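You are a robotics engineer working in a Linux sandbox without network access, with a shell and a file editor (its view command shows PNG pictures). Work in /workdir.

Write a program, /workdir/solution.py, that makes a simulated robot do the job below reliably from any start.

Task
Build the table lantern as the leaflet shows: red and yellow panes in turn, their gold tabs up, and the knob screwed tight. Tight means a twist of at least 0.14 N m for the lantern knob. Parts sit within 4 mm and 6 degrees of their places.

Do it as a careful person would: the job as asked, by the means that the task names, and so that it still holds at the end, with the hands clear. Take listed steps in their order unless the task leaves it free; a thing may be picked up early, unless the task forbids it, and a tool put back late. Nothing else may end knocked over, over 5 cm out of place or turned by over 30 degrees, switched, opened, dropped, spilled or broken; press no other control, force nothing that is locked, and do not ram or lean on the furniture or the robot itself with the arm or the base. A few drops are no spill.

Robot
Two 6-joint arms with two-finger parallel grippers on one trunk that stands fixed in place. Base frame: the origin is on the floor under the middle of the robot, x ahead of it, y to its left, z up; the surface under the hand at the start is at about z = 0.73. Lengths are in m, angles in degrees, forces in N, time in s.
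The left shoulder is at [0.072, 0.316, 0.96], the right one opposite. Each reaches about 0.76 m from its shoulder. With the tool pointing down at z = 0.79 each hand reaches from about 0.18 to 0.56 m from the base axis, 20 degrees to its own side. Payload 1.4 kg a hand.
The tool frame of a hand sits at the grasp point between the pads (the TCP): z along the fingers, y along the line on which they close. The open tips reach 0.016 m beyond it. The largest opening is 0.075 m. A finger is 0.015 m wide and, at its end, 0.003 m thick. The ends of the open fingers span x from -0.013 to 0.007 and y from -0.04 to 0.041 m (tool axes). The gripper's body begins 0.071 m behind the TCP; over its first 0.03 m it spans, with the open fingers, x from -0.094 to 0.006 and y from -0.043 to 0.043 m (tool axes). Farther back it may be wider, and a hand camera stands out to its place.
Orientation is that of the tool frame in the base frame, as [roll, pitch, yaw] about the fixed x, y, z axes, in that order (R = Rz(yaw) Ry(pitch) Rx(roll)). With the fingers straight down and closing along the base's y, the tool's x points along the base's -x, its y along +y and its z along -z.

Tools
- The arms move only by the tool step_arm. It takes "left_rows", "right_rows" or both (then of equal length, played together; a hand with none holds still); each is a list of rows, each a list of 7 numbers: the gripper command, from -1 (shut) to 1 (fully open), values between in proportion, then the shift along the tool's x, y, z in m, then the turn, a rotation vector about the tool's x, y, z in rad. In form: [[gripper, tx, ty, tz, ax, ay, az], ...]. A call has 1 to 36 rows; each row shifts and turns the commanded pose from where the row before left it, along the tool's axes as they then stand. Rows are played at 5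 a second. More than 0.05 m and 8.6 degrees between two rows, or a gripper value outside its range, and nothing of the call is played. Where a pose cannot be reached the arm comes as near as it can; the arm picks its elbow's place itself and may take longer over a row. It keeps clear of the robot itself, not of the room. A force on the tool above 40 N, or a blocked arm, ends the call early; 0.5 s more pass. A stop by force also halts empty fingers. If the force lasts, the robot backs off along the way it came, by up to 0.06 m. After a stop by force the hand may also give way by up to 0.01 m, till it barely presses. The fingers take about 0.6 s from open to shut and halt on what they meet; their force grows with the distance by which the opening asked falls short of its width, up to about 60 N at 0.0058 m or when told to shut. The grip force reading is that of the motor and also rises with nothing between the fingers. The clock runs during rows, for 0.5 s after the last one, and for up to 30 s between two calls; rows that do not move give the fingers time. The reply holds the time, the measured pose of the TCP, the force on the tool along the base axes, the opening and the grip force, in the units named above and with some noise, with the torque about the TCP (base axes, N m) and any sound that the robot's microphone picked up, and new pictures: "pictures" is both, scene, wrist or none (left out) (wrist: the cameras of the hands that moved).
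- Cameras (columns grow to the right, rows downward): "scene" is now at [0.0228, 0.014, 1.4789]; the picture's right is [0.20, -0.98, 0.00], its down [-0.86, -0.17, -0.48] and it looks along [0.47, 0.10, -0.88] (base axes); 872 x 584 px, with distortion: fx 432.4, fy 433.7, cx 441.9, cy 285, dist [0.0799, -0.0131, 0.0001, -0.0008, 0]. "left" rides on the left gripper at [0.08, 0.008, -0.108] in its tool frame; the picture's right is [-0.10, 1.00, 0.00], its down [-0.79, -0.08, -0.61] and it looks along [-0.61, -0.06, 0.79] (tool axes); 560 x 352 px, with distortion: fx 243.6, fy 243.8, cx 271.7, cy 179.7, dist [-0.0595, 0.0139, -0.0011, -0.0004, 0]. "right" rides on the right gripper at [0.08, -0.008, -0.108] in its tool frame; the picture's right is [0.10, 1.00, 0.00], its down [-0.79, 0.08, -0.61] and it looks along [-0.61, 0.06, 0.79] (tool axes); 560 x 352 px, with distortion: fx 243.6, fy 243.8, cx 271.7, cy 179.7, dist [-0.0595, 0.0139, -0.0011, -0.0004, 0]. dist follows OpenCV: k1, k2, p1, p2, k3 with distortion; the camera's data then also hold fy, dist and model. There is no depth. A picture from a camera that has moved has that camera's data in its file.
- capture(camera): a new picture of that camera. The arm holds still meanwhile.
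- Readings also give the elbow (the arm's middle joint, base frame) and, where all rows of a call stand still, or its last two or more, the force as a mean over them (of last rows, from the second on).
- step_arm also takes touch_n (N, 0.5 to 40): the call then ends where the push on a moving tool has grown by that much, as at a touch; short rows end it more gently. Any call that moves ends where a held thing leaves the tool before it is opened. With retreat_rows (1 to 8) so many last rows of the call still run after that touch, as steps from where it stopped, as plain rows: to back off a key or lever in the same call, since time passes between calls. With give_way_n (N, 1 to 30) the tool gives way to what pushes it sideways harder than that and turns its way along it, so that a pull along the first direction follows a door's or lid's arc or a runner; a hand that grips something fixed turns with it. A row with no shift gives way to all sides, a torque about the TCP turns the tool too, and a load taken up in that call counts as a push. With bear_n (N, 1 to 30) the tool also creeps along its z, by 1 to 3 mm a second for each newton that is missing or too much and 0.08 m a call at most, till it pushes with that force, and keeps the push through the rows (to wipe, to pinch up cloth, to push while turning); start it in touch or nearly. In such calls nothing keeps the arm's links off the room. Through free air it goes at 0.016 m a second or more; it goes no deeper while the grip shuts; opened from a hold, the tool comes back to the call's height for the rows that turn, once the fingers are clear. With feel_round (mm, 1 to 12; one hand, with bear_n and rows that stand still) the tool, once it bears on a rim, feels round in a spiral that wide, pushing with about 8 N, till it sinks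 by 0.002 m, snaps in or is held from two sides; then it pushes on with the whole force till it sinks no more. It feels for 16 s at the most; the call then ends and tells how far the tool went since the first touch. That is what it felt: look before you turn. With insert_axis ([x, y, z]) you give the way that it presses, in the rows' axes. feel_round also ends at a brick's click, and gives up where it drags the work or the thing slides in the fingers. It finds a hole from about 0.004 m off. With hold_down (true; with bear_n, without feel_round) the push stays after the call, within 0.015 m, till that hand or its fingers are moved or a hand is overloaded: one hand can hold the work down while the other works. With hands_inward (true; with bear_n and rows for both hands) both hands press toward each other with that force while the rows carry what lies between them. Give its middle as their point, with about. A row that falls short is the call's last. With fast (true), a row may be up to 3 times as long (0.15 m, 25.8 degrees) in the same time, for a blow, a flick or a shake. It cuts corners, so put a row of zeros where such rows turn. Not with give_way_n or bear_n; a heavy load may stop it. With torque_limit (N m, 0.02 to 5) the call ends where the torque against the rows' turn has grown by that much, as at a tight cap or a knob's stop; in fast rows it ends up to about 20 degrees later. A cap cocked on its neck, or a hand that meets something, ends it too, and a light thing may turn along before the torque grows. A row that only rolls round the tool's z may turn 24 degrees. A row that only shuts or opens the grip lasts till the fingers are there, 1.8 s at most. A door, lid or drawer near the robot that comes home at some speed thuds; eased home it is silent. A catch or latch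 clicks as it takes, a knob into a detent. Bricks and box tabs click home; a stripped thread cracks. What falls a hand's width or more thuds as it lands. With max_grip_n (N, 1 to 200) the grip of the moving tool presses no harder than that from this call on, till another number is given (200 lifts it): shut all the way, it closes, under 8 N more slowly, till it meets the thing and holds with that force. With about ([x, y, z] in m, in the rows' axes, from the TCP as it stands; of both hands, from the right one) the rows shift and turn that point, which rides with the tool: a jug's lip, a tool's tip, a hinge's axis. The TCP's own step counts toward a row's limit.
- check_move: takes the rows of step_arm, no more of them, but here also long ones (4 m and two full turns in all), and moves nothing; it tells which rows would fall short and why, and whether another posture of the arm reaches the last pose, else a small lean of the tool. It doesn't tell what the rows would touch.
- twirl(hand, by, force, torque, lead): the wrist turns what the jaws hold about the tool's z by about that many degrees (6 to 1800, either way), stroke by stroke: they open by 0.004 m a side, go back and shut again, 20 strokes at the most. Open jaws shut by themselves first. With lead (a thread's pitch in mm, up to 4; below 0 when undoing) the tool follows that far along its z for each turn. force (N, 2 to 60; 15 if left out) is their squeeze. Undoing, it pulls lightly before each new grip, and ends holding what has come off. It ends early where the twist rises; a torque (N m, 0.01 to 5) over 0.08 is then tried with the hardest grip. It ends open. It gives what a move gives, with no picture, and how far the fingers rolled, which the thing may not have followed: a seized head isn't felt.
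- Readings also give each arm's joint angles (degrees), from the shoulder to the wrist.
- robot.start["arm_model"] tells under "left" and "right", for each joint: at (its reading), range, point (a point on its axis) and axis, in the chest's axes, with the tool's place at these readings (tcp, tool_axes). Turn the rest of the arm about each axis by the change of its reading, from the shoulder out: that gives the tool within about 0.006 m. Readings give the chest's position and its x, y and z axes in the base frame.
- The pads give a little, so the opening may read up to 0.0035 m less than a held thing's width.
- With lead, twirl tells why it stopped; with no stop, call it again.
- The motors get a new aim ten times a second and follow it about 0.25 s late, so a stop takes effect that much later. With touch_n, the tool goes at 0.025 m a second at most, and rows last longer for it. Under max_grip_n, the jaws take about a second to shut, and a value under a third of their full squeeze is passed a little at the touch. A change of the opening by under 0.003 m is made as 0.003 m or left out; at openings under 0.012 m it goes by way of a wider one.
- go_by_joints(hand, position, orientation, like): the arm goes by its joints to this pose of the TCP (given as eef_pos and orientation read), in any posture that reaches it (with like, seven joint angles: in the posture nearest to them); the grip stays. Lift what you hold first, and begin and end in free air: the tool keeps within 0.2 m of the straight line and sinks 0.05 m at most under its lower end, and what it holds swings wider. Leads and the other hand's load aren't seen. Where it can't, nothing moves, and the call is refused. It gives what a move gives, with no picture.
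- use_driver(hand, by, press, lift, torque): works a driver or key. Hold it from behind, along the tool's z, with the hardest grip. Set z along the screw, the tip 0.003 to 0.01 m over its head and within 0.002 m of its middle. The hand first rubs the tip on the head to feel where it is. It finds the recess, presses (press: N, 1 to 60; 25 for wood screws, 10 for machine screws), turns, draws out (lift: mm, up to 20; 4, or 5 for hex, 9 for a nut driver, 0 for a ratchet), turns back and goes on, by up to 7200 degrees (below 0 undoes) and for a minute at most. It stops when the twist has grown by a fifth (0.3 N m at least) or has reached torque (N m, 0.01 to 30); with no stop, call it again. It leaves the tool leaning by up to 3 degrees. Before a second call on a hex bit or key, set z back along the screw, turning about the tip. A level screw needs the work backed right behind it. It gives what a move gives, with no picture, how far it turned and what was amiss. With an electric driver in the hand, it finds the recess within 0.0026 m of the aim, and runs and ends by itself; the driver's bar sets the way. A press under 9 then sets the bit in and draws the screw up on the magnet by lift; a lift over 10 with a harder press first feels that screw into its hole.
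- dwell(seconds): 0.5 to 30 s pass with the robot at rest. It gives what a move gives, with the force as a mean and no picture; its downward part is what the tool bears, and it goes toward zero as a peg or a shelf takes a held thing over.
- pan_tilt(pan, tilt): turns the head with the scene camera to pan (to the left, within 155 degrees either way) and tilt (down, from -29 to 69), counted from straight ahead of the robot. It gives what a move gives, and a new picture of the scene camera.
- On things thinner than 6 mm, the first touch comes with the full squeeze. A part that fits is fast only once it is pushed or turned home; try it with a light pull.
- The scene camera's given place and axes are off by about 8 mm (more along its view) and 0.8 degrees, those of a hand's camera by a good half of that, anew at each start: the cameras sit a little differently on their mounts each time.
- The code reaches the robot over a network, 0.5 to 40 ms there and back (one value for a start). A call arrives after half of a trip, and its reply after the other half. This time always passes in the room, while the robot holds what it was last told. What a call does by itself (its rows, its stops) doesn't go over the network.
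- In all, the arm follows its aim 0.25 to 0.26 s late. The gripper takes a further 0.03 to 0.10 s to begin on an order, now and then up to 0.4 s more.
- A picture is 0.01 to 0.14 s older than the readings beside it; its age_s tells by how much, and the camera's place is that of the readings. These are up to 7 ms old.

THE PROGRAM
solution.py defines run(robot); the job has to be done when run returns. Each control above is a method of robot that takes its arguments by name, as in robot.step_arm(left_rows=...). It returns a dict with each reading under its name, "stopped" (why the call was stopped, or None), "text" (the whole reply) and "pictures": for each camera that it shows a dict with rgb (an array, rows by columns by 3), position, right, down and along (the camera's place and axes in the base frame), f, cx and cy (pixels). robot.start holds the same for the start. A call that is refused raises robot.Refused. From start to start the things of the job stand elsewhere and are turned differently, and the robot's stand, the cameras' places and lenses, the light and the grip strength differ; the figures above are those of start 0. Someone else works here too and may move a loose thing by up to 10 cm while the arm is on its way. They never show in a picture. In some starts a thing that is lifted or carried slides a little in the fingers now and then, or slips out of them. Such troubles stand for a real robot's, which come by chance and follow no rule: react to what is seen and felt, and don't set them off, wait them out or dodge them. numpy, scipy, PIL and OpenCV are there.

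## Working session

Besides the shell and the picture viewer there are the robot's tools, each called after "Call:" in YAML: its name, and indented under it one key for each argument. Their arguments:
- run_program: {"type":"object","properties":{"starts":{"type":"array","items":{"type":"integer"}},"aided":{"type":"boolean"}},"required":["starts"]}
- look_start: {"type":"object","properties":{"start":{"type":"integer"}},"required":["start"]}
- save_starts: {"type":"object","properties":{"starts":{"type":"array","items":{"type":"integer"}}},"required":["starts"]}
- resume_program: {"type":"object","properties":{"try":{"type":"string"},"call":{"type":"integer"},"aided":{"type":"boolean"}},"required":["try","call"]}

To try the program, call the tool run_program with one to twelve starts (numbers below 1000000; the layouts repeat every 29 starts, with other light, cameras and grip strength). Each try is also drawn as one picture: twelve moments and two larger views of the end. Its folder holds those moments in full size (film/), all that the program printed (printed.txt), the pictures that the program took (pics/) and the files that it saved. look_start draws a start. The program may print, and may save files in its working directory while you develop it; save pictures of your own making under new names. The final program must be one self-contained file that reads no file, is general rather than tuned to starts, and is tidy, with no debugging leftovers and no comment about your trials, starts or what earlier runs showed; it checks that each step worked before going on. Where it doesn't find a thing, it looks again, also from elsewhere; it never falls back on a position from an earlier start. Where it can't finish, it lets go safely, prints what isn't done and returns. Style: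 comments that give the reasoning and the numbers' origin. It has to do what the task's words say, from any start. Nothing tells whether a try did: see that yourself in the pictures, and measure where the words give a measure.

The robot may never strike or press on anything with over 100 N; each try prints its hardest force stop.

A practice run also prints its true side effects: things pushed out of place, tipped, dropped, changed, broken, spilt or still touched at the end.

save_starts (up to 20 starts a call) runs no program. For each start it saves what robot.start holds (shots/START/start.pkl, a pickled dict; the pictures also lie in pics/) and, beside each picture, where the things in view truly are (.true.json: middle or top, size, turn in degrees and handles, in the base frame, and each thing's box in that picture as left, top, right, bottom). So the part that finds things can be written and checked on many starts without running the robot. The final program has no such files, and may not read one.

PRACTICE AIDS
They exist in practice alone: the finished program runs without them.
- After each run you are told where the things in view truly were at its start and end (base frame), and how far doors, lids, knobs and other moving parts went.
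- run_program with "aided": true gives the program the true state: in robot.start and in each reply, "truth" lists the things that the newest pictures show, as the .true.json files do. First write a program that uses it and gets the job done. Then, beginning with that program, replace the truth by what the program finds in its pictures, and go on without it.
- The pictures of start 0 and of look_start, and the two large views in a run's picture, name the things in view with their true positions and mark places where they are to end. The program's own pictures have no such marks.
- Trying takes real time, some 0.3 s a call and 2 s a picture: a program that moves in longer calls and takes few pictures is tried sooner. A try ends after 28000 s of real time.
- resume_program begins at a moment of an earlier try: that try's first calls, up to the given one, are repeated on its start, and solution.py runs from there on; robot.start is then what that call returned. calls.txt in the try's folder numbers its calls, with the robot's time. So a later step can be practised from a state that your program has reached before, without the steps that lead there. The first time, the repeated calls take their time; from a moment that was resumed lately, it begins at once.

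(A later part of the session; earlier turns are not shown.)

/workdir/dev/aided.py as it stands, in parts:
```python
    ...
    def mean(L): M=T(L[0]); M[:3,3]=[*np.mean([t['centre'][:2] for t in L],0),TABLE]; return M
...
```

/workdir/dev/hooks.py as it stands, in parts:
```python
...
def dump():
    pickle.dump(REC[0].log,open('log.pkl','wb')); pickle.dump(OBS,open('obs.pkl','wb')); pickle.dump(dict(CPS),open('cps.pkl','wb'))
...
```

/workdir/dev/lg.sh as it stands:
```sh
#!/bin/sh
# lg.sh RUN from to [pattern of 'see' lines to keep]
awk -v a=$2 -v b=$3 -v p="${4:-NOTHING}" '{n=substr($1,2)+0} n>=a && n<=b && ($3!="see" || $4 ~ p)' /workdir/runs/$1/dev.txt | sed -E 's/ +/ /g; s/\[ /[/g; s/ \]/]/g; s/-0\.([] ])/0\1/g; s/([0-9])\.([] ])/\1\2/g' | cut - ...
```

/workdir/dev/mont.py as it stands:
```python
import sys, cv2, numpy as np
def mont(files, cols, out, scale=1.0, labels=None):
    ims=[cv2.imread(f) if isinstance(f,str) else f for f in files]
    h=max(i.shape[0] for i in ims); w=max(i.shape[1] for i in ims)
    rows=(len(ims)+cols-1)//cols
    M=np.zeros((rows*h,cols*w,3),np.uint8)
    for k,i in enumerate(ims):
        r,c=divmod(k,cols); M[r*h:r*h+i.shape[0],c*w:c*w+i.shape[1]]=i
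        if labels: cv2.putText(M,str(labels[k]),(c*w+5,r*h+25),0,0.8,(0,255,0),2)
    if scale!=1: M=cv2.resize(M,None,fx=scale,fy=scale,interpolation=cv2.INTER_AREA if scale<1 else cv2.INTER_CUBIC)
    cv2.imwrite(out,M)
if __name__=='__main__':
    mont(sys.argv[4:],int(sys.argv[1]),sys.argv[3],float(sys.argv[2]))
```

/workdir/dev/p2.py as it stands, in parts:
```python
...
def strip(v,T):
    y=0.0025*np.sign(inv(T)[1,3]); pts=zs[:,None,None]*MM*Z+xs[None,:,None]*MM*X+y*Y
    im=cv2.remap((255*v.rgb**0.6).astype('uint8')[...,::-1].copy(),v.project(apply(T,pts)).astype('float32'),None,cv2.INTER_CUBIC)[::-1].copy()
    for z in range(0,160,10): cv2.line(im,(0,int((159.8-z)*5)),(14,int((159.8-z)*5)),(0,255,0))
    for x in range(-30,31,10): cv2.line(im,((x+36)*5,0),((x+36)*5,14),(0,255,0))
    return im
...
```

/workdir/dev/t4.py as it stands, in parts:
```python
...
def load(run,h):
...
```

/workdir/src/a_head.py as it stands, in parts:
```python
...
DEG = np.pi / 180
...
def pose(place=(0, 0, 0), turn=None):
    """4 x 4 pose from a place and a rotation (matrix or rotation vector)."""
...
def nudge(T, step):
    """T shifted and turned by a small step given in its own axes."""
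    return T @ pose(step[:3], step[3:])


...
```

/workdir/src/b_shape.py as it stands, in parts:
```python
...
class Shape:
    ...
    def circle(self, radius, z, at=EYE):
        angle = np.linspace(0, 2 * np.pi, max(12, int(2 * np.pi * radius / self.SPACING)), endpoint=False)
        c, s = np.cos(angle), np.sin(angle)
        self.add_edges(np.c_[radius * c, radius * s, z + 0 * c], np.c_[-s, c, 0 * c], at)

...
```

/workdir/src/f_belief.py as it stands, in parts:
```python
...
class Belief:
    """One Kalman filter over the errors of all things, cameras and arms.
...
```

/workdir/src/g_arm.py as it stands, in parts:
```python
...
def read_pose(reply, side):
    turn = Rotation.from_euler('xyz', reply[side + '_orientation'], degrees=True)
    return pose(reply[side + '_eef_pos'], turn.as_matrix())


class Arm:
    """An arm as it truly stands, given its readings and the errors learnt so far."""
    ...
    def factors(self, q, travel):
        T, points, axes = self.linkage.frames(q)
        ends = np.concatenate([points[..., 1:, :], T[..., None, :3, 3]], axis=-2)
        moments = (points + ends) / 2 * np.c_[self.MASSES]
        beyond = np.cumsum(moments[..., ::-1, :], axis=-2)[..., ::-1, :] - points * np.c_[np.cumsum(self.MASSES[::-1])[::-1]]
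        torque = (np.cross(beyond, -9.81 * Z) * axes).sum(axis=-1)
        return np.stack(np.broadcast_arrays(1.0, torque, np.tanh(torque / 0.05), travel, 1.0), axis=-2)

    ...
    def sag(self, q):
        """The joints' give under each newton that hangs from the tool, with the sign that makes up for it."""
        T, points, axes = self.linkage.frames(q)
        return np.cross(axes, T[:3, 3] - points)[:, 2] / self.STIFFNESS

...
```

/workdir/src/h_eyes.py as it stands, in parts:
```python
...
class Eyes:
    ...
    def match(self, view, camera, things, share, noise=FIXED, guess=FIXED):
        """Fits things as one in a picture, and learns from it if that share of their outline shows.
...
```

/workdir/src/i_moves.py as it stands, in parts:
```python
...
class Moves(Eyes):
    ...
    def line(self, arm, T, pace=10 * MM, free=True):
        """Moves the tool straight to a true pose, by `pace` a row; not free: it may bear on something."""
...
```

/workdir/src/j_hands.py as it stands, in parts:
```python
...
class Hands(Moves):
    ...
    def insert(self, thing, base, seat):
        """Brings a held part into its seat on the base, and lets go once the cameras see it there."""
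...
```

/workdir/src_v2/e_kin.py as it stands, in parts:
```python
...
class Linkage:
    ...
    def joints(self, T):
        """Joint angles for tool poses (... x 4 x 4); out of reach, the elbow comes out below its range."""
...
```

View /workdir/view/a.png

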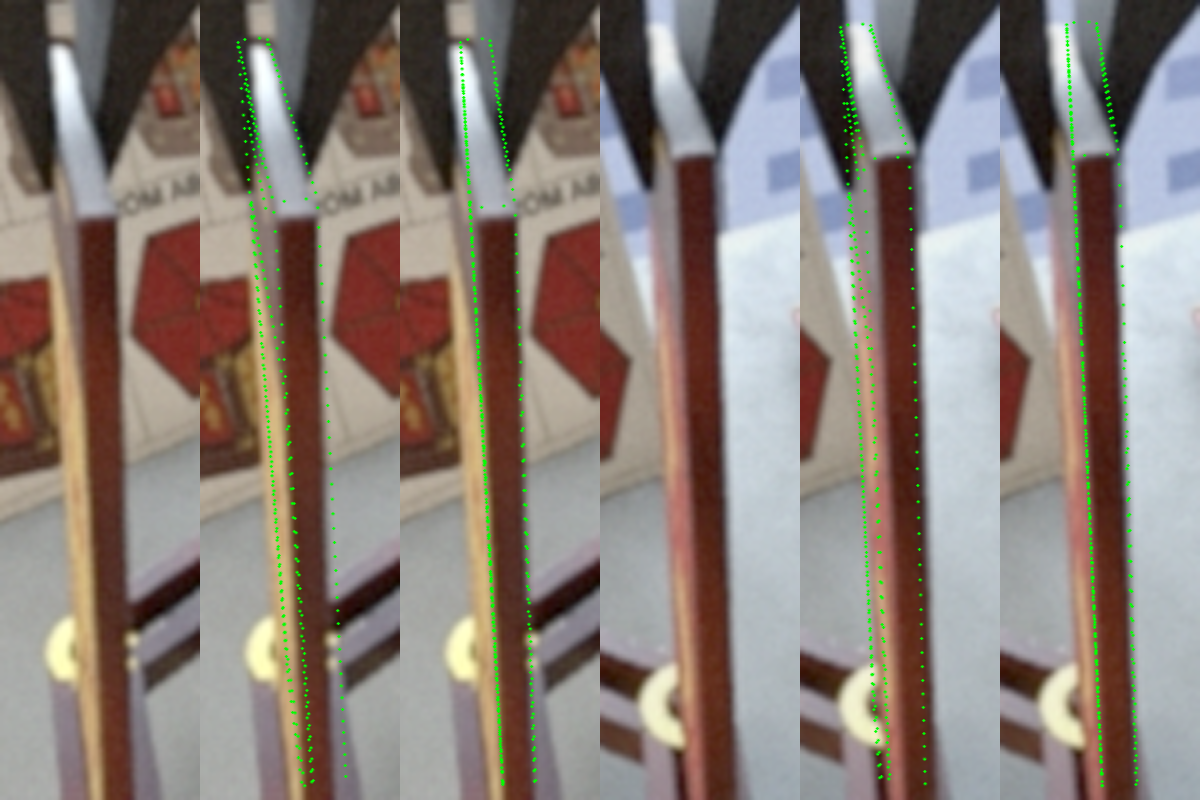

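```bash
cd /workdir && cat > dev/fr2.py <<'EOF'
import sys; sys.path.insert(0,'/workdir/dev')
from lib import *
import re
def series(run,side):
    log=pickle.load(open('/workdir/runs/%s/log.pkl'%run,'rb')); st=log[0][2]; B=Belief(); arm=Arm(B,st,side); L=arm.linkage
    txt=open('/workdir/runs/%s/dev.txt'%run).read().split('\n'); held={}; sinks=set(); cur=None; n0=0
    ev=[]
    for l in txt:
        m=re.match(r'\[(\d+) \d+s\]\s+(.*)',l)
        if not m: continue
        n=int(m[1]); b=m[2]
        if b.startswith('> take'): nm=b.split()[2].rstrip('0123456789'); sd=b.split('(')[1].split()[0]
        if b.startswith('shut') and 'nm' in dir(): ev.append((n,sd,nm))
        if b.startswith('> let_go'): ev.append((n,b.split()[2],None))
        if b.startswith('> sink') or b.startswith('> put_down'): n0=n
        if b.startswith('< sink') or b.startswith('> let_go'): sinks|=set(range(n0+1,n+4 if 'let_go' in b else n+1))
    C=read_pose(st,side); q0=L.joints(C); qc=q0.copy(); out=[]
    for name,kw,r in log[1:]:
        if name=='go_by_joints' and kw['hand']==side:
            C=pose(kw['position'],Rotation.from_euler('xyz',kw['orientation'],degrees=True).as_matrix()); qc=L.joints(C); q0=L.joints(read_pose(r,side))
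        if name=='step_arm' and side+'_rows' in kw:
            qs=[qc]
            for row in kw[side+'_rows']: C=nudge(C,np.array(row[1:])); qs.append(L.joints(C))
            qc=qs[-1]; q=L.joints(read_pose(r,side)); n=r['_n']
            h=[e[2] for e in ev if e[0]<n and e[1]==side]; h=h[-1] if h else None
            tau=arm.factors(q,np.zeros(6))[1]
            out.append(dict(n=n,qc=qc,q=q,q0=q0,dc=qs[-1]-qs[0],last=qs[-1]-qs[max(0,len(qs)-5)],rows=len(qs)-1,held=h,contact=n in sinks,tau=tau,sag=arm.sag(q),F=r[side+'_contact_force'],t=r['time_s']))
            q0=q
    return out
if __name__=='__main__':
  for run in sys.argv[1:]:
    for side in('left','right'):
        S=[s for s in series(run,side) if not s['contact'] and s['held'] in(None,'post','pane')]
        E=np.array([s['qc']-s['q'] for s in S])/DEG; D=np.array([s['q']-s['q0'] for s in S])/DEG; La=np.array([s['last'] for s in S])
        print(run,side,len(S),end=' ')
        for j in range(6):
            p=(D[:,j]>0.5)&(La[:,j]>0); n=(D[:,j]<-0.5)&(La[:,j]<0)
            print('| %.2f±%.2f %.2f±%.2f'%(E[n,j].mean(),E[n,j].std(),E[p,j].mean(),E[p,j].std()),end=' ')
        print()
EOF
OMP_NUM_THREADS=1 python3 dev/fr2.py 027_start0 027_start2 027_start8 027_start27 2>&1 | grep -v Warn; cat > /tmp/z.py <<'EOF'
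import sys; sys.path.insert(0,'/workdir/dev')
from fr2 import *
np.set_printoptions(precision=2)
for run,side,a,b in(('027_start2','right',27,68),('027_start27','right',605,630)):
  for s in series(run,side):
    if a<=s['n']<=b: print(s['n'],s['rows'],'moved',(s['q']-s['q0'])/DEG,'cmd-q',(s['qc']-s['q'])/DEG)
  print('sag',s['sag']/DEG)
EOF
python3 /tmp/z.py
```

```text
027_start0 left 80 | -0.11±0.19 0.18±0.27 | -0.89±0.35 0.49±0.23 | -0.88±0.26 0.26±0.28 | -0.17±0.30 0.79±0.28 | -0.15±0.47 0.46±0.15 | -0.11±0.41 0.40±0.23 
027_start0 right 24 | -0.22±0.36 0.18±0.06 | -0.41±0.41 0.61±0.15 | -0.52±0.19 0.42±0.11 | -0.50±0.35 0.57±0.21 | -0.41±0.14 0.09±0.25 | -0.48±0.13 0.10±0.23 
027_start2 left 121 | -0.18±0.21 0.15±0.19 | -0.79±0.33 0.61±0.25 | -0.45±0.39 0.53±0.39 | -0.59±0.39 0.15±0.38 | -0.28±0.36 0.42±0.16 | -0.44±0.26 0.43±0.16 
027_start2 right 28 | -0.34±0.16 0.25±0.12 | -0.47±0.28 0.75±0.17 | -0.68±0.37 0.35±0.18 | -0.54±0.23 0.32±0.44 | -0.34±0.25 0.16±0.12 | -0.34±0.22 0.05±0.25 
027_start8 left 199 | -0.35±0.23 0.25±0.21 | -1.07±0.46 0.38±0.42 | -0.71±0.43 0.46±0.33 | -0.24±0.27 0.65±0.33 | -0.32±0.23 0.18±0.24 | -0.47±0.52 0.32±0.30 
027_start8 right 21 | -0.23±0.11 0.20±0.11 | -0.29±0.26 0.71±0.19 | -0.73±0.20 0.44±0.25 | -0.46±0.27 0.36±0.12 | -0.38±0.24 0.02±0.32 | -0.36±0.21 -0.00±0.42 
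027_start27 left 237 | -0.70±0.51 0.07±0.37 | -1.14±0.59 0.05±0.53 | -0.46±0.97 0.34±0.80 | 0.04±0.59 0.74±0.62 | -0.60±0.32 0.17±0.25 | -0.72±0.66 0.02±0.33 
027_start27 right 28 | -0.21±0.26 0.28±0.16 | -0.14±0.34 0.66±0.44 | -0.31±0.79 0.37±0.26 | -0.50±0.41 0.24±0.45 | -0.34±0.20 0.51±0.20 | -0.24±0.26 0.43±0.20 
27 14 moved [-0.1  -4.04 -3.84  8.28 -0.09 -0.01] cmd-q [ 0.12 -1.15 -0.86 -0.07  0.12  0.09]
28 14 moved [ 16.07 -20.3   34.56 -15.09   3.3    4.29] cmd-q [ 0.05  0.37 -0.09 -0.37  0.02  0.03]
32 4 moved [ 0.04 -0.04  2.44 -3.07  0.46 -0.45] cmd-q [-0.03 -0.01  0.58 -1.15  0.07 -0.37]
36 2 moved [ 0.01  0.58 -0.36  0.19  0.03 -0.5 ] cmd-q [-0.01  0.36 -0.11 -0.68  0.04  0.07]
37 2 moved [ 0.    0.29 -0.19 -0.01 -0.11  0.46] cmd-q [-0.01  0.28 -0.14 -0.47  0.12  0.13]
38 2 moved [-0.06 -0.02 -0.08  0.61  0.01 -0.41] cmd-q [ 0.05 -0.24 -0.25 -0.38 -0.01 -0.17]
39 6 moved [-0.42  0.37  1.7  -3.31 -0.34  0.77] cmd-q [-0.3   0.67  0.18 -0.9  -0.27  0.06]
40 5 moved [ 0.03  0.03  0.02 -0.04 -0.01 -0.35] cmd-q [-0.05  1.12  0.41 -1.58  0.02 -0.31]
41 4 moved [ 0.18 -1.01 -1.19  2.69  0.    0.16] cmd-q [-0.2  -1.08 -0.43 -0.5   0.   -0.12]
45 2 moved [-0.09  0.12 -0.26  0.14  0.04 -0.07] cmd-q [ 0.1   0.43 -0.37 -0.9   0.05 -0.37]
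46 2 moved [ 0.12 -0.03  0.    0.03 -0.06 -0.06] cmd-q [-0.13  0.72 -0.49 -0.85  0.06  0.1 ]
47 2 moved [-0.08  0.38 -0.16 -0.1   0.05 -0.28] cmd-q [ 0.06  0.45 -0.32 -0.71 -0.05 -0.22]
48 2 moved [-0.14 -0.12 -0.24  0.34 -0.2   0.35] cmd-q [ 0.13 -0.35 -0.24 -0.43  0.2   0.23]
49 2 moved [ 0.24  0.12 -0.17  0.37  0.15 -0.26] cmd-q [-0.25  0.34 -0.31 -0.53 -0.15 -0.21]
50 2 moved [ 0.07  0.05 -0.03 -0.31  0.09 -0.26] cmd-q [-0.08  0.43 -0.46 -0.5  -0.09 -0.2 ]
51 2 moved [ 0.11 -0.05 -0.04  0.29  0.16  0.09] cmd-q [-0.12  0.59 -0.45 -0.28 -0.16 -0.05]
52 2 moved [ 0.01  0.01 -0.02  0.01  0.01  0.01] cmd-q [-0.02  0.71 -0.46 -0.21 -0.    0.03]
53 2 moved [-0.2   0.29 -0.07  0.58 -0.03  0.02] cmd-q [ 0.19  0.57 -0.41 -0.6   0.04  0.02]
54 2 moved [ 0.06 -0.01 -0.06 -0.94  0.11  0.62] cmd-q [-0.08 -0.46 -0.43 -0.65 -0.1   0.04]
55 2 moved [-0.12 -0.03  0.01  0.41 -0.13  0.  ] cmd-q [ 0.1  -0.44 -0.5  -0.1   0.13  0.04]
56 7 moved [ 0.05  0.23  1.65 -3.39 -0.33 -0.39] cmd-q [-0.06  0.55  0.4  -1.08 -0.06 -0.25]
57 3 moved [-0.13 -0.92 -1.19  2.53  0.4   0.14] cmd-q [ 0.12 -1.26 -0.18 -0.59  0.12 -0.1 ]
61 2 moved [ 0.01 -0.03  0.29 -0.26  0.08  0.08] cmd-q [ 0.04 -0.54  0.41 -0.82 -0.01 -0.05]
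62 2 moved [ 0.16 -0.04  0.17 -0.24  0.05  0.48] cmd-q [-0.17 -0.54  0.36 -0.75 -0.04 -0.  ]
63 2 moved [-0.1   0.05  0.61 -0.55 -0.21 -0.44] cmd-q [ 0.08 -0.62  0.07 -0.44  0.21 -0.2 ]
64 2 moved [ 0.21  0.02 -0.09  0.37  0.06 -0.13] cmd-q [-0.22 -0.6  -0.47 -0.39 -0.06 -0.33]
65 2 moved [-0.05 -0.1  -0.09  0.19 -0.1  -0.34] cmd-q [ 0.04 -0.48 -0.47 -0.44  0.11 -0.22]
66 2 moved [ 0.09 -0.03 -0.02  0.37  0.12 -0.3 ] cmd-q [-0.1  -0.54 -0.54 -0.62 -0.11 -0.11]
67 7 moved [-0.28  0.96  0.56 -2.97 -0.29  1.  ] cmd-q [-0.43  0.58 -0.03 -0.6  -0.24  0.07]
68 3 moved [-0.08 -0.87 -1.27  2.66  0.05 -0.34] cmd-q [ 0.07 -1.28 -0.55 -0.25 -0.05 -0.31]
sag [ 0.   -0.32 -0.2  -0.13 -0.08  0.01]
605 14 moved [-0.02 -4.3  -4.94  9.35 -0.   -0.03] cmd-q [ 0.07 -2.29 -0.57 -1.19 -0.06  0.11]
606 31 moved [ 38.6    0.77 -34.02  33.39   2.73   4.01] cmd-q [ 0.19 -3.25  2.25 -3.78  0.34  0.42]
612 4 moved [-0.53 -2.57  4.28 -4.94 -0.88 -0.69] cmd-q [-0.18 -2.2   0.8  -2.52 -0.32 -0.26]
616 2 moved [0.09 0.25 0.38 1.44 0.44 0.1 ] cmd-q [-0.04  0.06  0.11 -1.84  0.3   0.03]
617 2 moved [ 0.11  0.11 -0.18 -0.13 -0.01  0.02] cmd-q [-0.07  0.36 -0.73 -1.71 -0.05  0.06]
618 2 moved [ 0.    0.62  0.04  0.05 -0.09 -0.2 ] cmd-q [ 0.03 -0.2  -0.05 -1.89  0.03 -0.3 ]
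619 7 moved [-0.01 -1.07  3.5  -3.65  0.07  0.16] cmd-q [ 0.04 -1.99  0.46 -2.26 -0.13  0.54]
620 3 moved [-0.02 -0.01 -2.39  2.31 -0.02 -0.  ] cmd-q [ 0.05 -0.09 -1.22 -0.97 -0.04  0.08]
624 2 moved [ 0.02  0.16  0.03  0.92 -0.03  0.  ] cmd-q [ 0.01  0.28 -0.12 -1.22 -0.01  0.06]
625 2 moved [-0.09  0.36  0.41 -0.86  0.    0.02] cmd-q [ 0.12  0.09 -1.12 -1.21 -0.03  0.06]
626 2 moved [ 0.06 -0.11 -0.05  0.76 -0.01 -0.  ] cmd-q [-0.02 -0.83 -0.67 -1.41 -0.01  0.08]
627 2 moved [ 0.03 -0.   -0.06 -0.04  0.01  0.03] cmd-q [ 0.01 -0.93 -0.66 -2.21 -0.03  0.05]
628 6 moved [ 0.19 -0.11  2.05 -2.39  0.62  0.39] cmd-q [ 0.15 -2.02  0.71 -2.43  0.22  0.36]
629 5 moved [-0.04 -0.35  1.72 -1.33 -0.48 -0.39] cmd-q [ 0.08 -1.74 -0.01 -2.04 -0.25 -0.15]
630 4 moved [-0.14 -0.13  1.16 -1.15  0.21  0.33] cmd-q [ 0.18 -1.64  0.19 -2.2   0.49  0.41]
sag [ 0.   -0.27 -0.28 -0.57  0.27  0.02]
```

```bash
cd /workdir && cat > dev/fr3.py <<'EOF'
import sys; sys.path.insert(0,'/workdir/dev')
from fr2 import *
np.set_printoptions(precision=2)
runs=sys.argv[1:]
D=[]
for i,run in enumerate(runs):
  for k,side in enumerate(('left','right')):
    for s in series(run,side):
        if not s['contact']: s['arm']=2*i+k; D.append(s)
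pickle.dump(D,open('/tmp/fr.pkl','wb'))
EOF
cat > dev/fr4.py <<'EOF'
import pickle,numpy as np
np.set_printoptions(precision=2,suppress=True,linewidth=200); DEG=np.pi/180
D=pickle.load(open('/tmp/fr.pkl','rb')); NA=1+max(s['arm'] for s in D)
W={None:0,'post':.3,'pane':.3,'candle':.6,'crown':.8,'roof':2.5,'foot':8,'knob':.3}
def rfit(A,y,lam):
    w=np.ones(len(y))
    for _ in range(8):
        x=np.linalg.solve((A.T*w)@A+np.diag(lam),(A.T*w)@y); r=y-A@x; w=1/(1+(r/0.25)**2)
    return x,r
for j in range(6):
    S=[s for s in D if abs(s['q'][j]-s['q0'][j])>0.15*DEG and (s['q'][j]-s['q0'][j])*s['last'][j]>0 and s['held']!='foot']
    y=np.array([s['qc'][j]-s['q'][j] for s in S])/DEG; d=np.sign([s['last'][j] for s in S]); tau=np.array([s['tau'][j] for s in S]); arm=np.eye(NA)[[s['arm'] for s in S]]
    load=np.array([W[s['held']]*s['sag'][j] for s in S])/DEG; v=np.clip(np.array([s['last'][j] for s in S])/DEG,-15,15); small=np.exp(-np.abs([s['q'][j]-s['q0'][j] for s in S])/DEG/1.0)
    t0=tau-tau.mean(); q=np.array([s['q'][j] for s in S])
    base=[arm,arm*d[:,None]]
    out=[]
    for name,ex in (('base',[load]),('+fr|tau|',[load,d*np.abs(tau)]),('+v',[load,d*np.abs(tau),v,d*small]),('+tau',[load,d*np.abs(tau),v,d*small,tau]),('+armtau',[load,d*np.abs(tau),v,d*small,tau,arm*t0[:,None]])):
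        A=np.column_stack(base+ex); lam=np.r_[np.full(2*NA,.01),np.full(A.shape[1]-2*NA,.01)]
        x,r=rfit(A,y,lam); out.append('%s %.3f/%.2f'%(name,1.48*np.median(np.abs(r)),r.std()))
        if name=='+tau': keep=x
    print('j',j,len(S),'tau %.1f±%.1f'%(tau.mean(),tau.std()),*out); print('    bias',keep[:NA],'fric',keep[NA:2*NA],'load,f|t|,v,small,tau',keep[2*NA:].round(3),'armtau',x[-NA:])
EOF
export OMP_NUM_THREADS=1; python3 dev/fr3.py 027_start0 027_start2 027_start8 027_start27 && python3 dev/fr4.py
```

```text
j 0 303 tau 0.0±0.0 base 0.223/0.32 +fr|tau| 0.223/0.32 +v 0.238/0.30 +tau 0.238/0.30 +armtau 0.238/0.30
    bias [-0.01  0.   -0.05 -0.02 -0.1  -0.02 -0.45  0.  ] fric [0.14 0.21 0.21 0.19 0.26 0.16 0.16 0.2 ] load,f|t|,v,small,tau [ 0.    0.    0.01 -0.17  0.  ] armtau [0. 0. 0. 0. 0. 0. 0. 0.]
j 1 497 tau 7.2±2.9 base 0.336/0.44 +fr|tau| 0.296/0.39 +v 0.296/0.39 +tau 0.282/0.37 +armtau 0.284/0.37
    bias [-0.02  0.1   0.12  0.09 -0.12  0.19 -0.21  0.11] fric [0.15 0.04 0.08 0.1  0.14 0.11 0.04 0.17] load,f|t|,v,small,tau [ 0.8   0.09  0.01 -0.03 -0.03] armtau [ 0.01 -0.    0.   -0.   -0.01  0.01 -0.02 -0.04]
j 2 518 tau 5.2±0.4 base 0.406/0.57 +fr|tau| 0.404/0.57 +v 0.361/0.53 +tau 0.361/0.53 +armtau 0.341/0.55
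    bias [0.09 0.26 0.3  0.2  0.26 0.19 0.2  0.34] fric [0.42 0.32 0.42 0.39 0.45 0.48 0.39 0.23] load,f|t|,v,small,tau [ 0.76  0.02  0.01 -0.64 -0.06] armtau [-0.58 -0.09  0.32  0.07 -0.51  0.14 -0.75  0.11]
j 3 578 tau 0.6±0.2 base 0.397/0.46 +fr|tau| 0.396/0.46 +v 0.372/0.43 +tau 0.356/0.43 +armtau 0.329/0.42
    bias [ 0.38  0.01 -0.16 -0.11  0.24 -0.01  0.45 -0.01] fric [0.4  0.36 0.36 0.31 0.41 0.27 0.35 0.29] load,f|t|,v,small,tau [ 1.06  0.12  0.02 -0.61 -0.08] armtau [-0.59  0.    0.37 -0.11 -0.29 -0.37  1.12 -0.5 ]
j 4 353 tau 0.0±0.1 base 0.208/0.26 +fr|tau| 0.203/0.25 +v 0.205/0.24 +tau 0.205/0.24 +armtau 0.200/0.24
    bias [ 0.02 -0.08 -0.01  0.03 -0.03 -0.09 -0.19  0.15] fric [0.36 0.2  0.35 0.07 0.27 0.17 0.26 0.27] load,f|t|,v,small,tau [ 1.42  0.72  0.02 -0.05  0.02] armtau [ 0.05  0.67 -0.   -0.73  0.39  0.7  -1.64  0.56]
j 5 345 tau 0.0±0.0 base 0.172/0.31 +fr|tau| 0.172/0.31 +v 0.165/0.30 +tau 0.164/0.30 +armtau 0.163/0.30
    bias [ 0.01 -0.08 -0.06 -0.09 -0.04 -0.11 -0.31  0.07] fric [0.31 0.27 0.37 0.13 0.41 0.23 0.18 0.32] load,f|t|,v,small,tau [ 0.17  0.14  0.02 -0.02 -0.93] armtau [ 0.37 -0.09 -0.05  0.01 -0.07 -0.11 -1.15  0.17]
```

```bash
cd /workdir && cat > /tmp/z.py <<'EOF'
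import pickle,numpy as np
import cv2
DEG=np.pi/180
D=pickle.load(open('/tmp/fr.pkl','rb'))
img=np.full((6*130,3*430,3),255,np.uint8)
for c,a in enumerate((6,4,2)):
  S=[s for s in D if s['arm']==a]
  for j in range(6):
    y0=j*130+65
    for g,col in((0,(0,0,0)),(1,(200,200,200)),(-1,(200,200,200))): cv2.line(img,(c*430,y0-g*35),(c*430+420,y0-g*35),col,1)
    for s in S:
        m=(s['q'][j]-s['q0'][j])/DEG
        if abs(m)>0.15 and m*s['last'][j]>0 and s['held'] in(None,'post','pane'):
            cv2.circle(img,(c*430+int(s['n']*0.6),int(y0-np.clip((s['qc'][j]-s['q'][j])/DEG,-1.8,1.8)*35)),1 if abs(m)<1 else 2,(0,0,255) if m>0 else (255,0,0),-1)
cv2.imwrite('/workdir/view/a.png',img)
EOF
python3 /tmp/z.py; python3 - <<'EOF'
import pickle
log=pickle.load(open('/workdir/runs/027_start27/log.pkl','rb'))
for name,kw,r in log[1:5]: print(name,{k:v for k,v in kw.items() if 'rows' not in k},r['text'][:330].replace('\n',' | '))
import collections
keys=collections.Counter(k for n,kw,r in log for k in r); print(keys)
EOF
```

```text
go_by_joints {'hand': 'left', 'position': [0.1863, 0.6289999999999999, 0.9613999999999999], 'orientation': [179.0, -0.39999999999998787, -179.69999999999996]} time_s: 1.8 | left_eef_pos: [0.1862, 0.629, 0.9614] | left_orientation: [179.0, -0.4, -179.7] | left_contact_force: [0.0, 0.6, -0.1] | left_wrist_torque: [0.02, 0.01, -0.02] | left_finger_gap: 0.075 | left_grasp_force: 0.1 | left_joint angles: [-62.3, 21.2, 0.0, 83.7, 74.4, 90.8, -62.0] | left_elbow: [0.1139, 0.4021, 1.206] | right_eef_pos: [0.27
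step_arm {} time_s: 3.9 | left_eef_pos: [0.187, 0.6293, 0.9916] | left_orientation: [179.0, -0.4, -179.7] | left_contact_force: [-2.4, -6.7, -4.1] | left_wrist_torque: [0.04, 0.01, 0.01] | left_finger_gap: 0.075 | left_grasp_force: 0.0 | left_joint angles: [-62.2, 21.7, 0.0, 76.0, 81.6, 90.8, -61.9] | left_elbow: [0.1151, 0.404, 1.2051] | right_eef_pos: [0.2
go_by_joints {'hand': 'right', 'position': [0.27050000000000013, 0.03549999999999996, 0.9618], 'orientation': [179.19999999999996, -0.19999999999998755, -179.79999999999998]} time_s: 4.7 | left_eef_pos: [0.1869, 0.6295, 0.9916] | left_orientation: [179.0, -0.4, -179.7] | left_contact_force: [-2.7, -5.0, -2.6] | left_wrist_torque: [0.01, -0.02, 0.0] | left_finger_gap: 0.075 | left_grasp_force: 0.0 | left_joint angles: [-62.2, 21.7, 0.0, 76.0, 81.6, 90.8, -61.9] | left_elbow: [0.1151, 0.404, 1.2051] | right_eef_pos: [0.
step_arm {} time_s: 12.1 | left_eef_pos: [0.1871, 0.6299, 0.9919] | left_orientation: [179.0, -0.4, -179.7] | left_contact_force: [-2.0, -4.3, -1.6] | left_mean force: [-1.69, -4.03, -2.02] | left_wrist_torque: [0.05, -0.04, 0.02] | left_finger_gap: 0.075 | left_grasp_force: 0.0 | left_joint angles: [-62.2, 21.8, 0.0, 75.9, 81.6, 90.8, -61.9] | left_elbow: [
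Counter({'stopped': 695, 'text': 695, 'truth': 695, 'pictures': 695, '_n': 694, 'time_s': 424, 'left_eef_pos': 424, 'left_orientation': 424, 'left_contact_force': 424, 'left_wrist_torque': 424, 'left_finger_gap': 424, 'left_grasp_force': 424, 'left_joint angles': 424, 'left_elbow': 424, 'right_eef_pos': 424, 'right_orientation': 424, 'right_contact_force': 424, 'right_wrist_torque': 424, 'right_finger_gap': 424, 'right_grasp_force': 424, 'right_joint angles': 424, 'right_elbow': 424, 'chest position': 424, 'chest axes': 424, 'head pan, tilt': 424, "left joints allow a turn about the tool's z of": 370, 'taken': 271, 'left_mean force': 100, 'right_mean force': 100, "right joints allow a turn about the tool's z of": 46, 'the left upper arm leant on something, up to 4 N': 2, 'arm_model': 1, 'the left upper arm leant on something, up to 5 N': 1})
```

View /workdir/view/a.png

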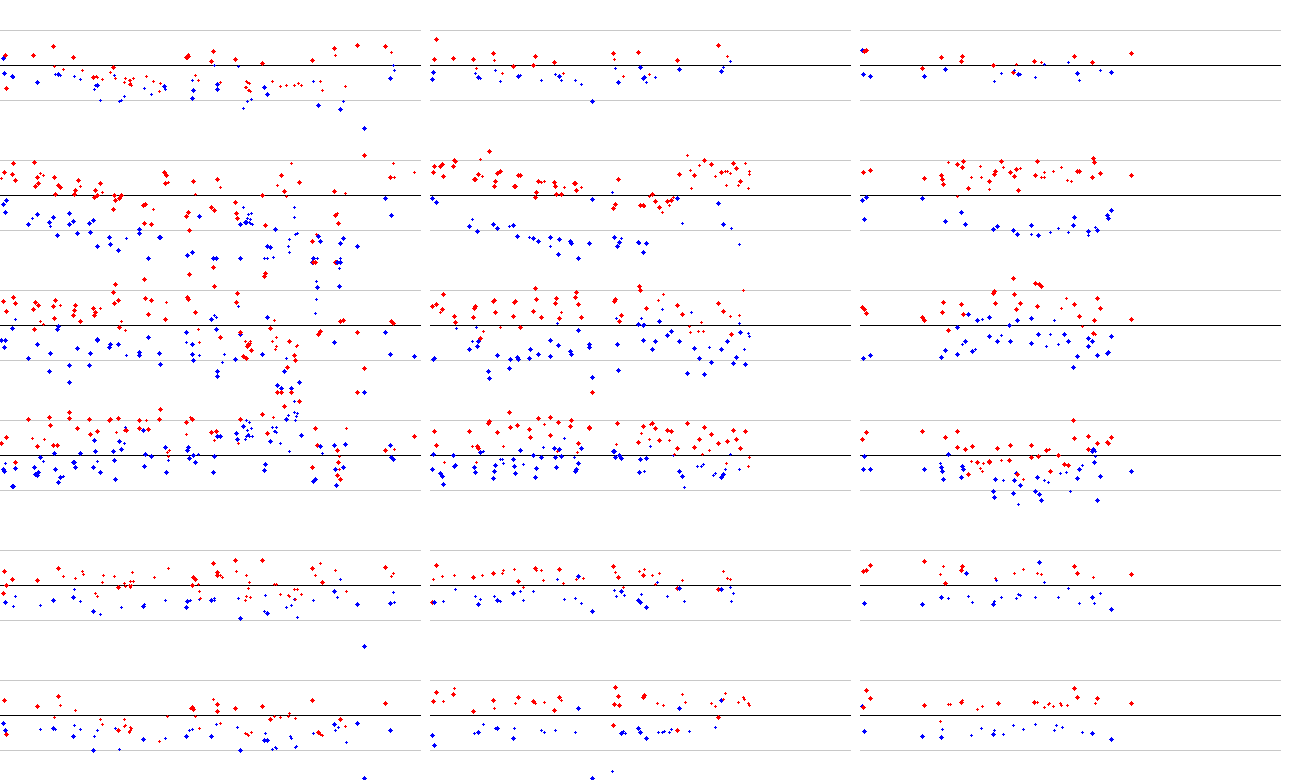

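```bash
cd /workdir && python3 - <<'EOF'
import pickle,glob
known=set()
for run in sorted(glob.glob('runs/027*')):
    log=pickle.load(open(run+'/log.pkl','rb'))
    for name,kw,r in log[1:]:
        for k in r:
            if 'leant' in k or 'reach' in k or 'sound' in k: print(run,r['_n'],name,[x for x in kw],k,r[k],r['left_joint angles'],r['left_elbow'],r['right_joint angles'])
EOF
dev/lg.sh 027_start27 440 520 | grep -v settle | head -70 | cut -c1-130
```

```text
runs/027_start27 668 step_arm ['left_rows'] the left upper arm leant on something, up to 5 N  [-44.9, -41.6, 0.0, 114.5, 77.8, 90.9, 0.4] [-0.0499, 0.1901, 1.1572] [-44.3, -40.5, 0.0, 115.1, 79.7, 90.4, 0.3]
runs/027_start27 671 step_arm ['right_rows'] the left upper arm leant on something, up to 4 N  [-44.9, -41.6, 0.0, 114.6, 77.7, 90.9, 0.4] [-0.0499, 0.1901, 1.1572] [74.8, -2.6, 0.0, 101.6, 34.5, 122.2, 32.0]
runs/027_start27 672 step_arm ['left_rows'] the left upper arm leant on something, up to 4 N  [22.1, 12.6, 0.0, 82.8, 65.4, 72.2, -33.0] [0.1321, 0.2709, 1.2178] [74.8, -2.6, 0.0, 101.6, 34.5, 122.2, 32.0]
[440 786s] line to [485.3 486.6 920.1] miss [0.4 -0.7 -1.9 -0.5 0.5 -0.2] F [4 4 1] w 0.0 gap 72.2
[442 788s] line to [485.2 486.5 895.3] miss [1 0.6 -2.1 -0.1 0.5 0.1] F [-1 1 2] w 0.0 gap 72.2
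[444 791s] shut 20 gap 59.5
[445 793s] line to [486.5 486.9 927.8] miss [2.5 1.4 -0.4 0 0 0] F [-1 -1 -4] w 0.7 gap 59.5
[446 800s] > insert pane2 crown [63.7 -36.8 -128] yaw 60.0 tilt 0.0
[450 804s] line to [470.8 122.8 1052.6] miss [-0.9 1.2 -1.7 0.2 0.2 -0.2] F [5 -2 2] w 0.7 gap 59.5
[461 815s] > sink pane2 crown [63.7 -36.8 -128] yaw 60.0 tilt 0.0
[462 817s] line to [470.5 122.9 1041.8] miss [2.5 -1.1 3.9 -1 -1 -0.2] F [3 0 6] w 0.7 gap 59.5
[462 817s] < sink False rel [-3.5 -4.4 138 -1 0.9 -0.2]
[463 818s] line to [470.5 122.9 1052.8] miss [0.9 0.3 -0.3 -0.4 -0.5 -0.1] F [-5 3 -4] w -0.3 gap 59.5
[467 823s] > sink pane2 crown [63.7 -36.8 -128] yaw 60.0 tilt 0.0
[468 824s] line to [470.1 123 1041.8] miss [-1.5 1.2 4.8 -0.4 -0.3 -0.1] F [7 -2 7] w -0.3 gap 59.5
[468 824s] < sink False rel [0.1 1.5 138.8 -0.3 0.4 -0.1]
[469 826s] line to [470.1 123 1052.8] miss [-0.8 0.9 -3.1 -0.1 0.1 -0.1] F [-5 4 -5] w -0.7 gap 59.5
[472 826s] > sink pane2 crown [63.7 -36.8 -128] yaw 60.0 tilt 0.0
[473 831s] line to [470.1 123 1041.6] miss [1.7 -0.2 4.2 -0.3 -0.7 -0.1] F [5 -1 7] w -0.7 gap 59.5
[473 831s] < sink False rel [-0.9 -2.8 138.2 -0.7 0.2 -0.1]
[474 832s] line to [470.1 123 1052.6] miss [-1.6 1.2 -5.6 0.4 0.9 -0.2] F [-4 2 -4] w -0.0 gap 59.5
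[484 842s] > sink pane2 crown [63.7 -36.8 -128] yaw 60.0 tilt 0.0
[485 844s] line to [469.8 123 1041.4] miss [-2.1 1.4 4.6 -0.3 -0.4 -0.1] F [5 -1 4] w -0.0 gap 59.5
[485 844s] < sink False rel [0.4 1.7 138.7 -0.5 0.3 -0.1]
[486 845s] line to [469.8 123 1052.4] miss [-2.1 1.5 -2.7 0 0 0.1] F [-4 3 -4] w -0.6 gap 59.5
[497 856s] > sink pane2 crown [63.7 -36.8 -128] yaw 60.0 tilt 0.0
[498 858s] line to [470 123 1041.2] miss [-0.7 1.2 4.4 -0.4 -0.6 -0.1] F [-4 2 -1] w -0.6 gap 59.5
[498 858s] < sink False rel [0.1 -0.1 138.5 -0.6 0.4 -0.1]
[499 859s] line to [470 123 1052.2] miss [-2 1.6 -4.9 0.3 0.8 -0.1] F [-4 2 -4] w -0.1 gap 59.5
[503 864s] > sink pane2 crown [63.7 -36.8 -128] yaw 60.0 tilt 0.0
[504 865s] line to [469.8 123 1041.2] miss [0.3 0.1 -0.7 -0.3 -0.2 -0.2] F [9 -4 3] w -0.1 gap 59.5
[505 868s] line to [469.8 123 1027.2] miss [-0.6 0.5 -1.9 -0.1 -0.1 -0.2] F [6 -2 4] w -0.1 gap 59.5
[506 870s] line to [469.8 123 985.3] miss [0.2 0.9 -2.2 0 0 0] F [4 -3 1] w -0.1 gap 59.5
[507 873s] line to [469.8 123 943.1] miss [-0.2 0.4 -1.7 0.1 0.3 -0.1] F [1 0 2] w -0.1 gap 59.5
[508 875s] line to [469.8 123 923.2] miss [0.2 0.9 -3.4 0.1 0.3 -0.1] F [1 -1 2] w -0.1 gap 59.5
[509 877s] line to [469.8 123 913.7] miss [2.3 0.3 -0.6 0.2 -0.4 0.1] F [0 1 2] w -0.1 gap 59.5
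[509 877s] < sink True rel [0.8 -3.3 5.9 -0.4 -0.2 0.1]
[512 877s] > let_go left
[515 885s] line to [473.6 123.6 944.2] miss [2.1 -0.9 1.4 -0.1 -0.2 0] F [0 -1 -2] w 0.0 gap 72.5
[518 885s] < insert None rel [1 -0.3 -0.2 0 0.2 0.1]
[518 885s] CHECKPOINT 518 cpu 293
[518 885s] > add_one [pane0 pane1 pane2 pane3 pane4 pane5]
[519 885s] > watch right [365.5 190.3 866.8] 0.4363 2.055 []
[520 893s] < watch True q [73 0 118 10 20 19] d 0.33
[520 893s] > take pane1 plan(left w60)
```

```bash
cd /workdir && cat > dev/st.py <<'EOF'
# per insertion: tries, settle calls, time
import sys,re,glob
for run in sorted(sum((glob.glob('/workdir/runs/%s*'%a) for a in sys.argv[1:]),[])):
    out=[]; cur=None
    for l in open(run+'/dev.txt'):
        m=re.match(r'\[(\d+) (\d+)s\]\s+(.*)',l)
        if not m: continue
        n,t,b=int(m[1]),int(m[2]),m[3]
        if b.startswith('> take'): w=b.split()[-1].strip('w)'); side=b.split('(')[1][0].upper()
        if b.startswith('> insert'): cur=[b.split()[2][:2]+side+(w if b.split()[2][:2]=='pa' else '')+'@%d'%n,'',0]; out.append(cur)
        if cur and b.startswith('< sink'): cur[1]+='+' if 'True' in b else '-'
        if cur and b.startswith('settle'): cur[2]+=int(b.split()[-1])
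        if b.startswith('< insert'): cur=None
        if b.startswith('TROUBLE'): out.append(['<%d %s>'%(n,b[11:]),'',0]); cur=None
        if b.startswith('> shunt') or b.startswith('> put_down') or b.startswith('> screw'): out.append(['[%s@%d]'%(b[2:].split(' [')[0],n),'',0])
        if b.startswith('< turn'): out.append(['t%s/%s'%(b.split()[5],b.split()[9]),'',0])
        if b.startswith('END'): out.append([b+' sim %d'%t,'',0])
    print(run.split('/')[-1],' '.join(a+b+(str(c) if c else '') for a,b,c in out))
EOF
python3 dev/st.py 027
```

```text
027_start0 caR@27+4 poL@64+2 poL@98+1 poL@131+2 poL@164+2 poL@196+1 poL@228+3 crR@264-+ <290 add_one the panes do not show as three red and three yellow> <297 add_one the panes do not show as three red and three yellow> <301 add_one the panes do not show as three red and three yellow> END real 788 s, cpu 187 s sim 520
027_start2 caR@28------36 <98 insert the candle does not go into its seat> caR@109+2 poL@143+2 poL@177--+10 poL@231+1 poL@264+3 poL@299------21 <353 insert the post does not go into its seat> poL@362+1 poL@396+ crR@431+ <453 add_one the pane does not show from near> END real 1176 s, cpu 274 s sim 782
027_start27 caL@30+2 poL@64+3 poL@97+1 poL@130+2 poL@163+3 poL@199-+11 poL@248+2 crL@286+2 paL5@322+5 paL5@363+4 paL60@401+12 paL60@446-----+25 paL60@530+1 paL60@568+2 roR@608-+7 <640 insert the crown is not where it was> roL@661 <664 insert the crown is not where it was> roL@672+3 <694 add_one the roof does not sit right> END real 1880 s, cpu 372 s sim 1200
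027_start8 [put_down foot@26] caL@47+2 poL@80+2 poL@113+3 poL@147+2 poL@181+3 poL@215+2 poL@248+1 crR@282+ paL5@315+3 paL5@357------17 <408 insert the pane does not go into its seat> paL5@416------28 <477 insert the pane does not go into its seat> paL5@485------16 <534 insert the pane does not go into its seat> END real 1331 s, cpu 275 s sim 839
```

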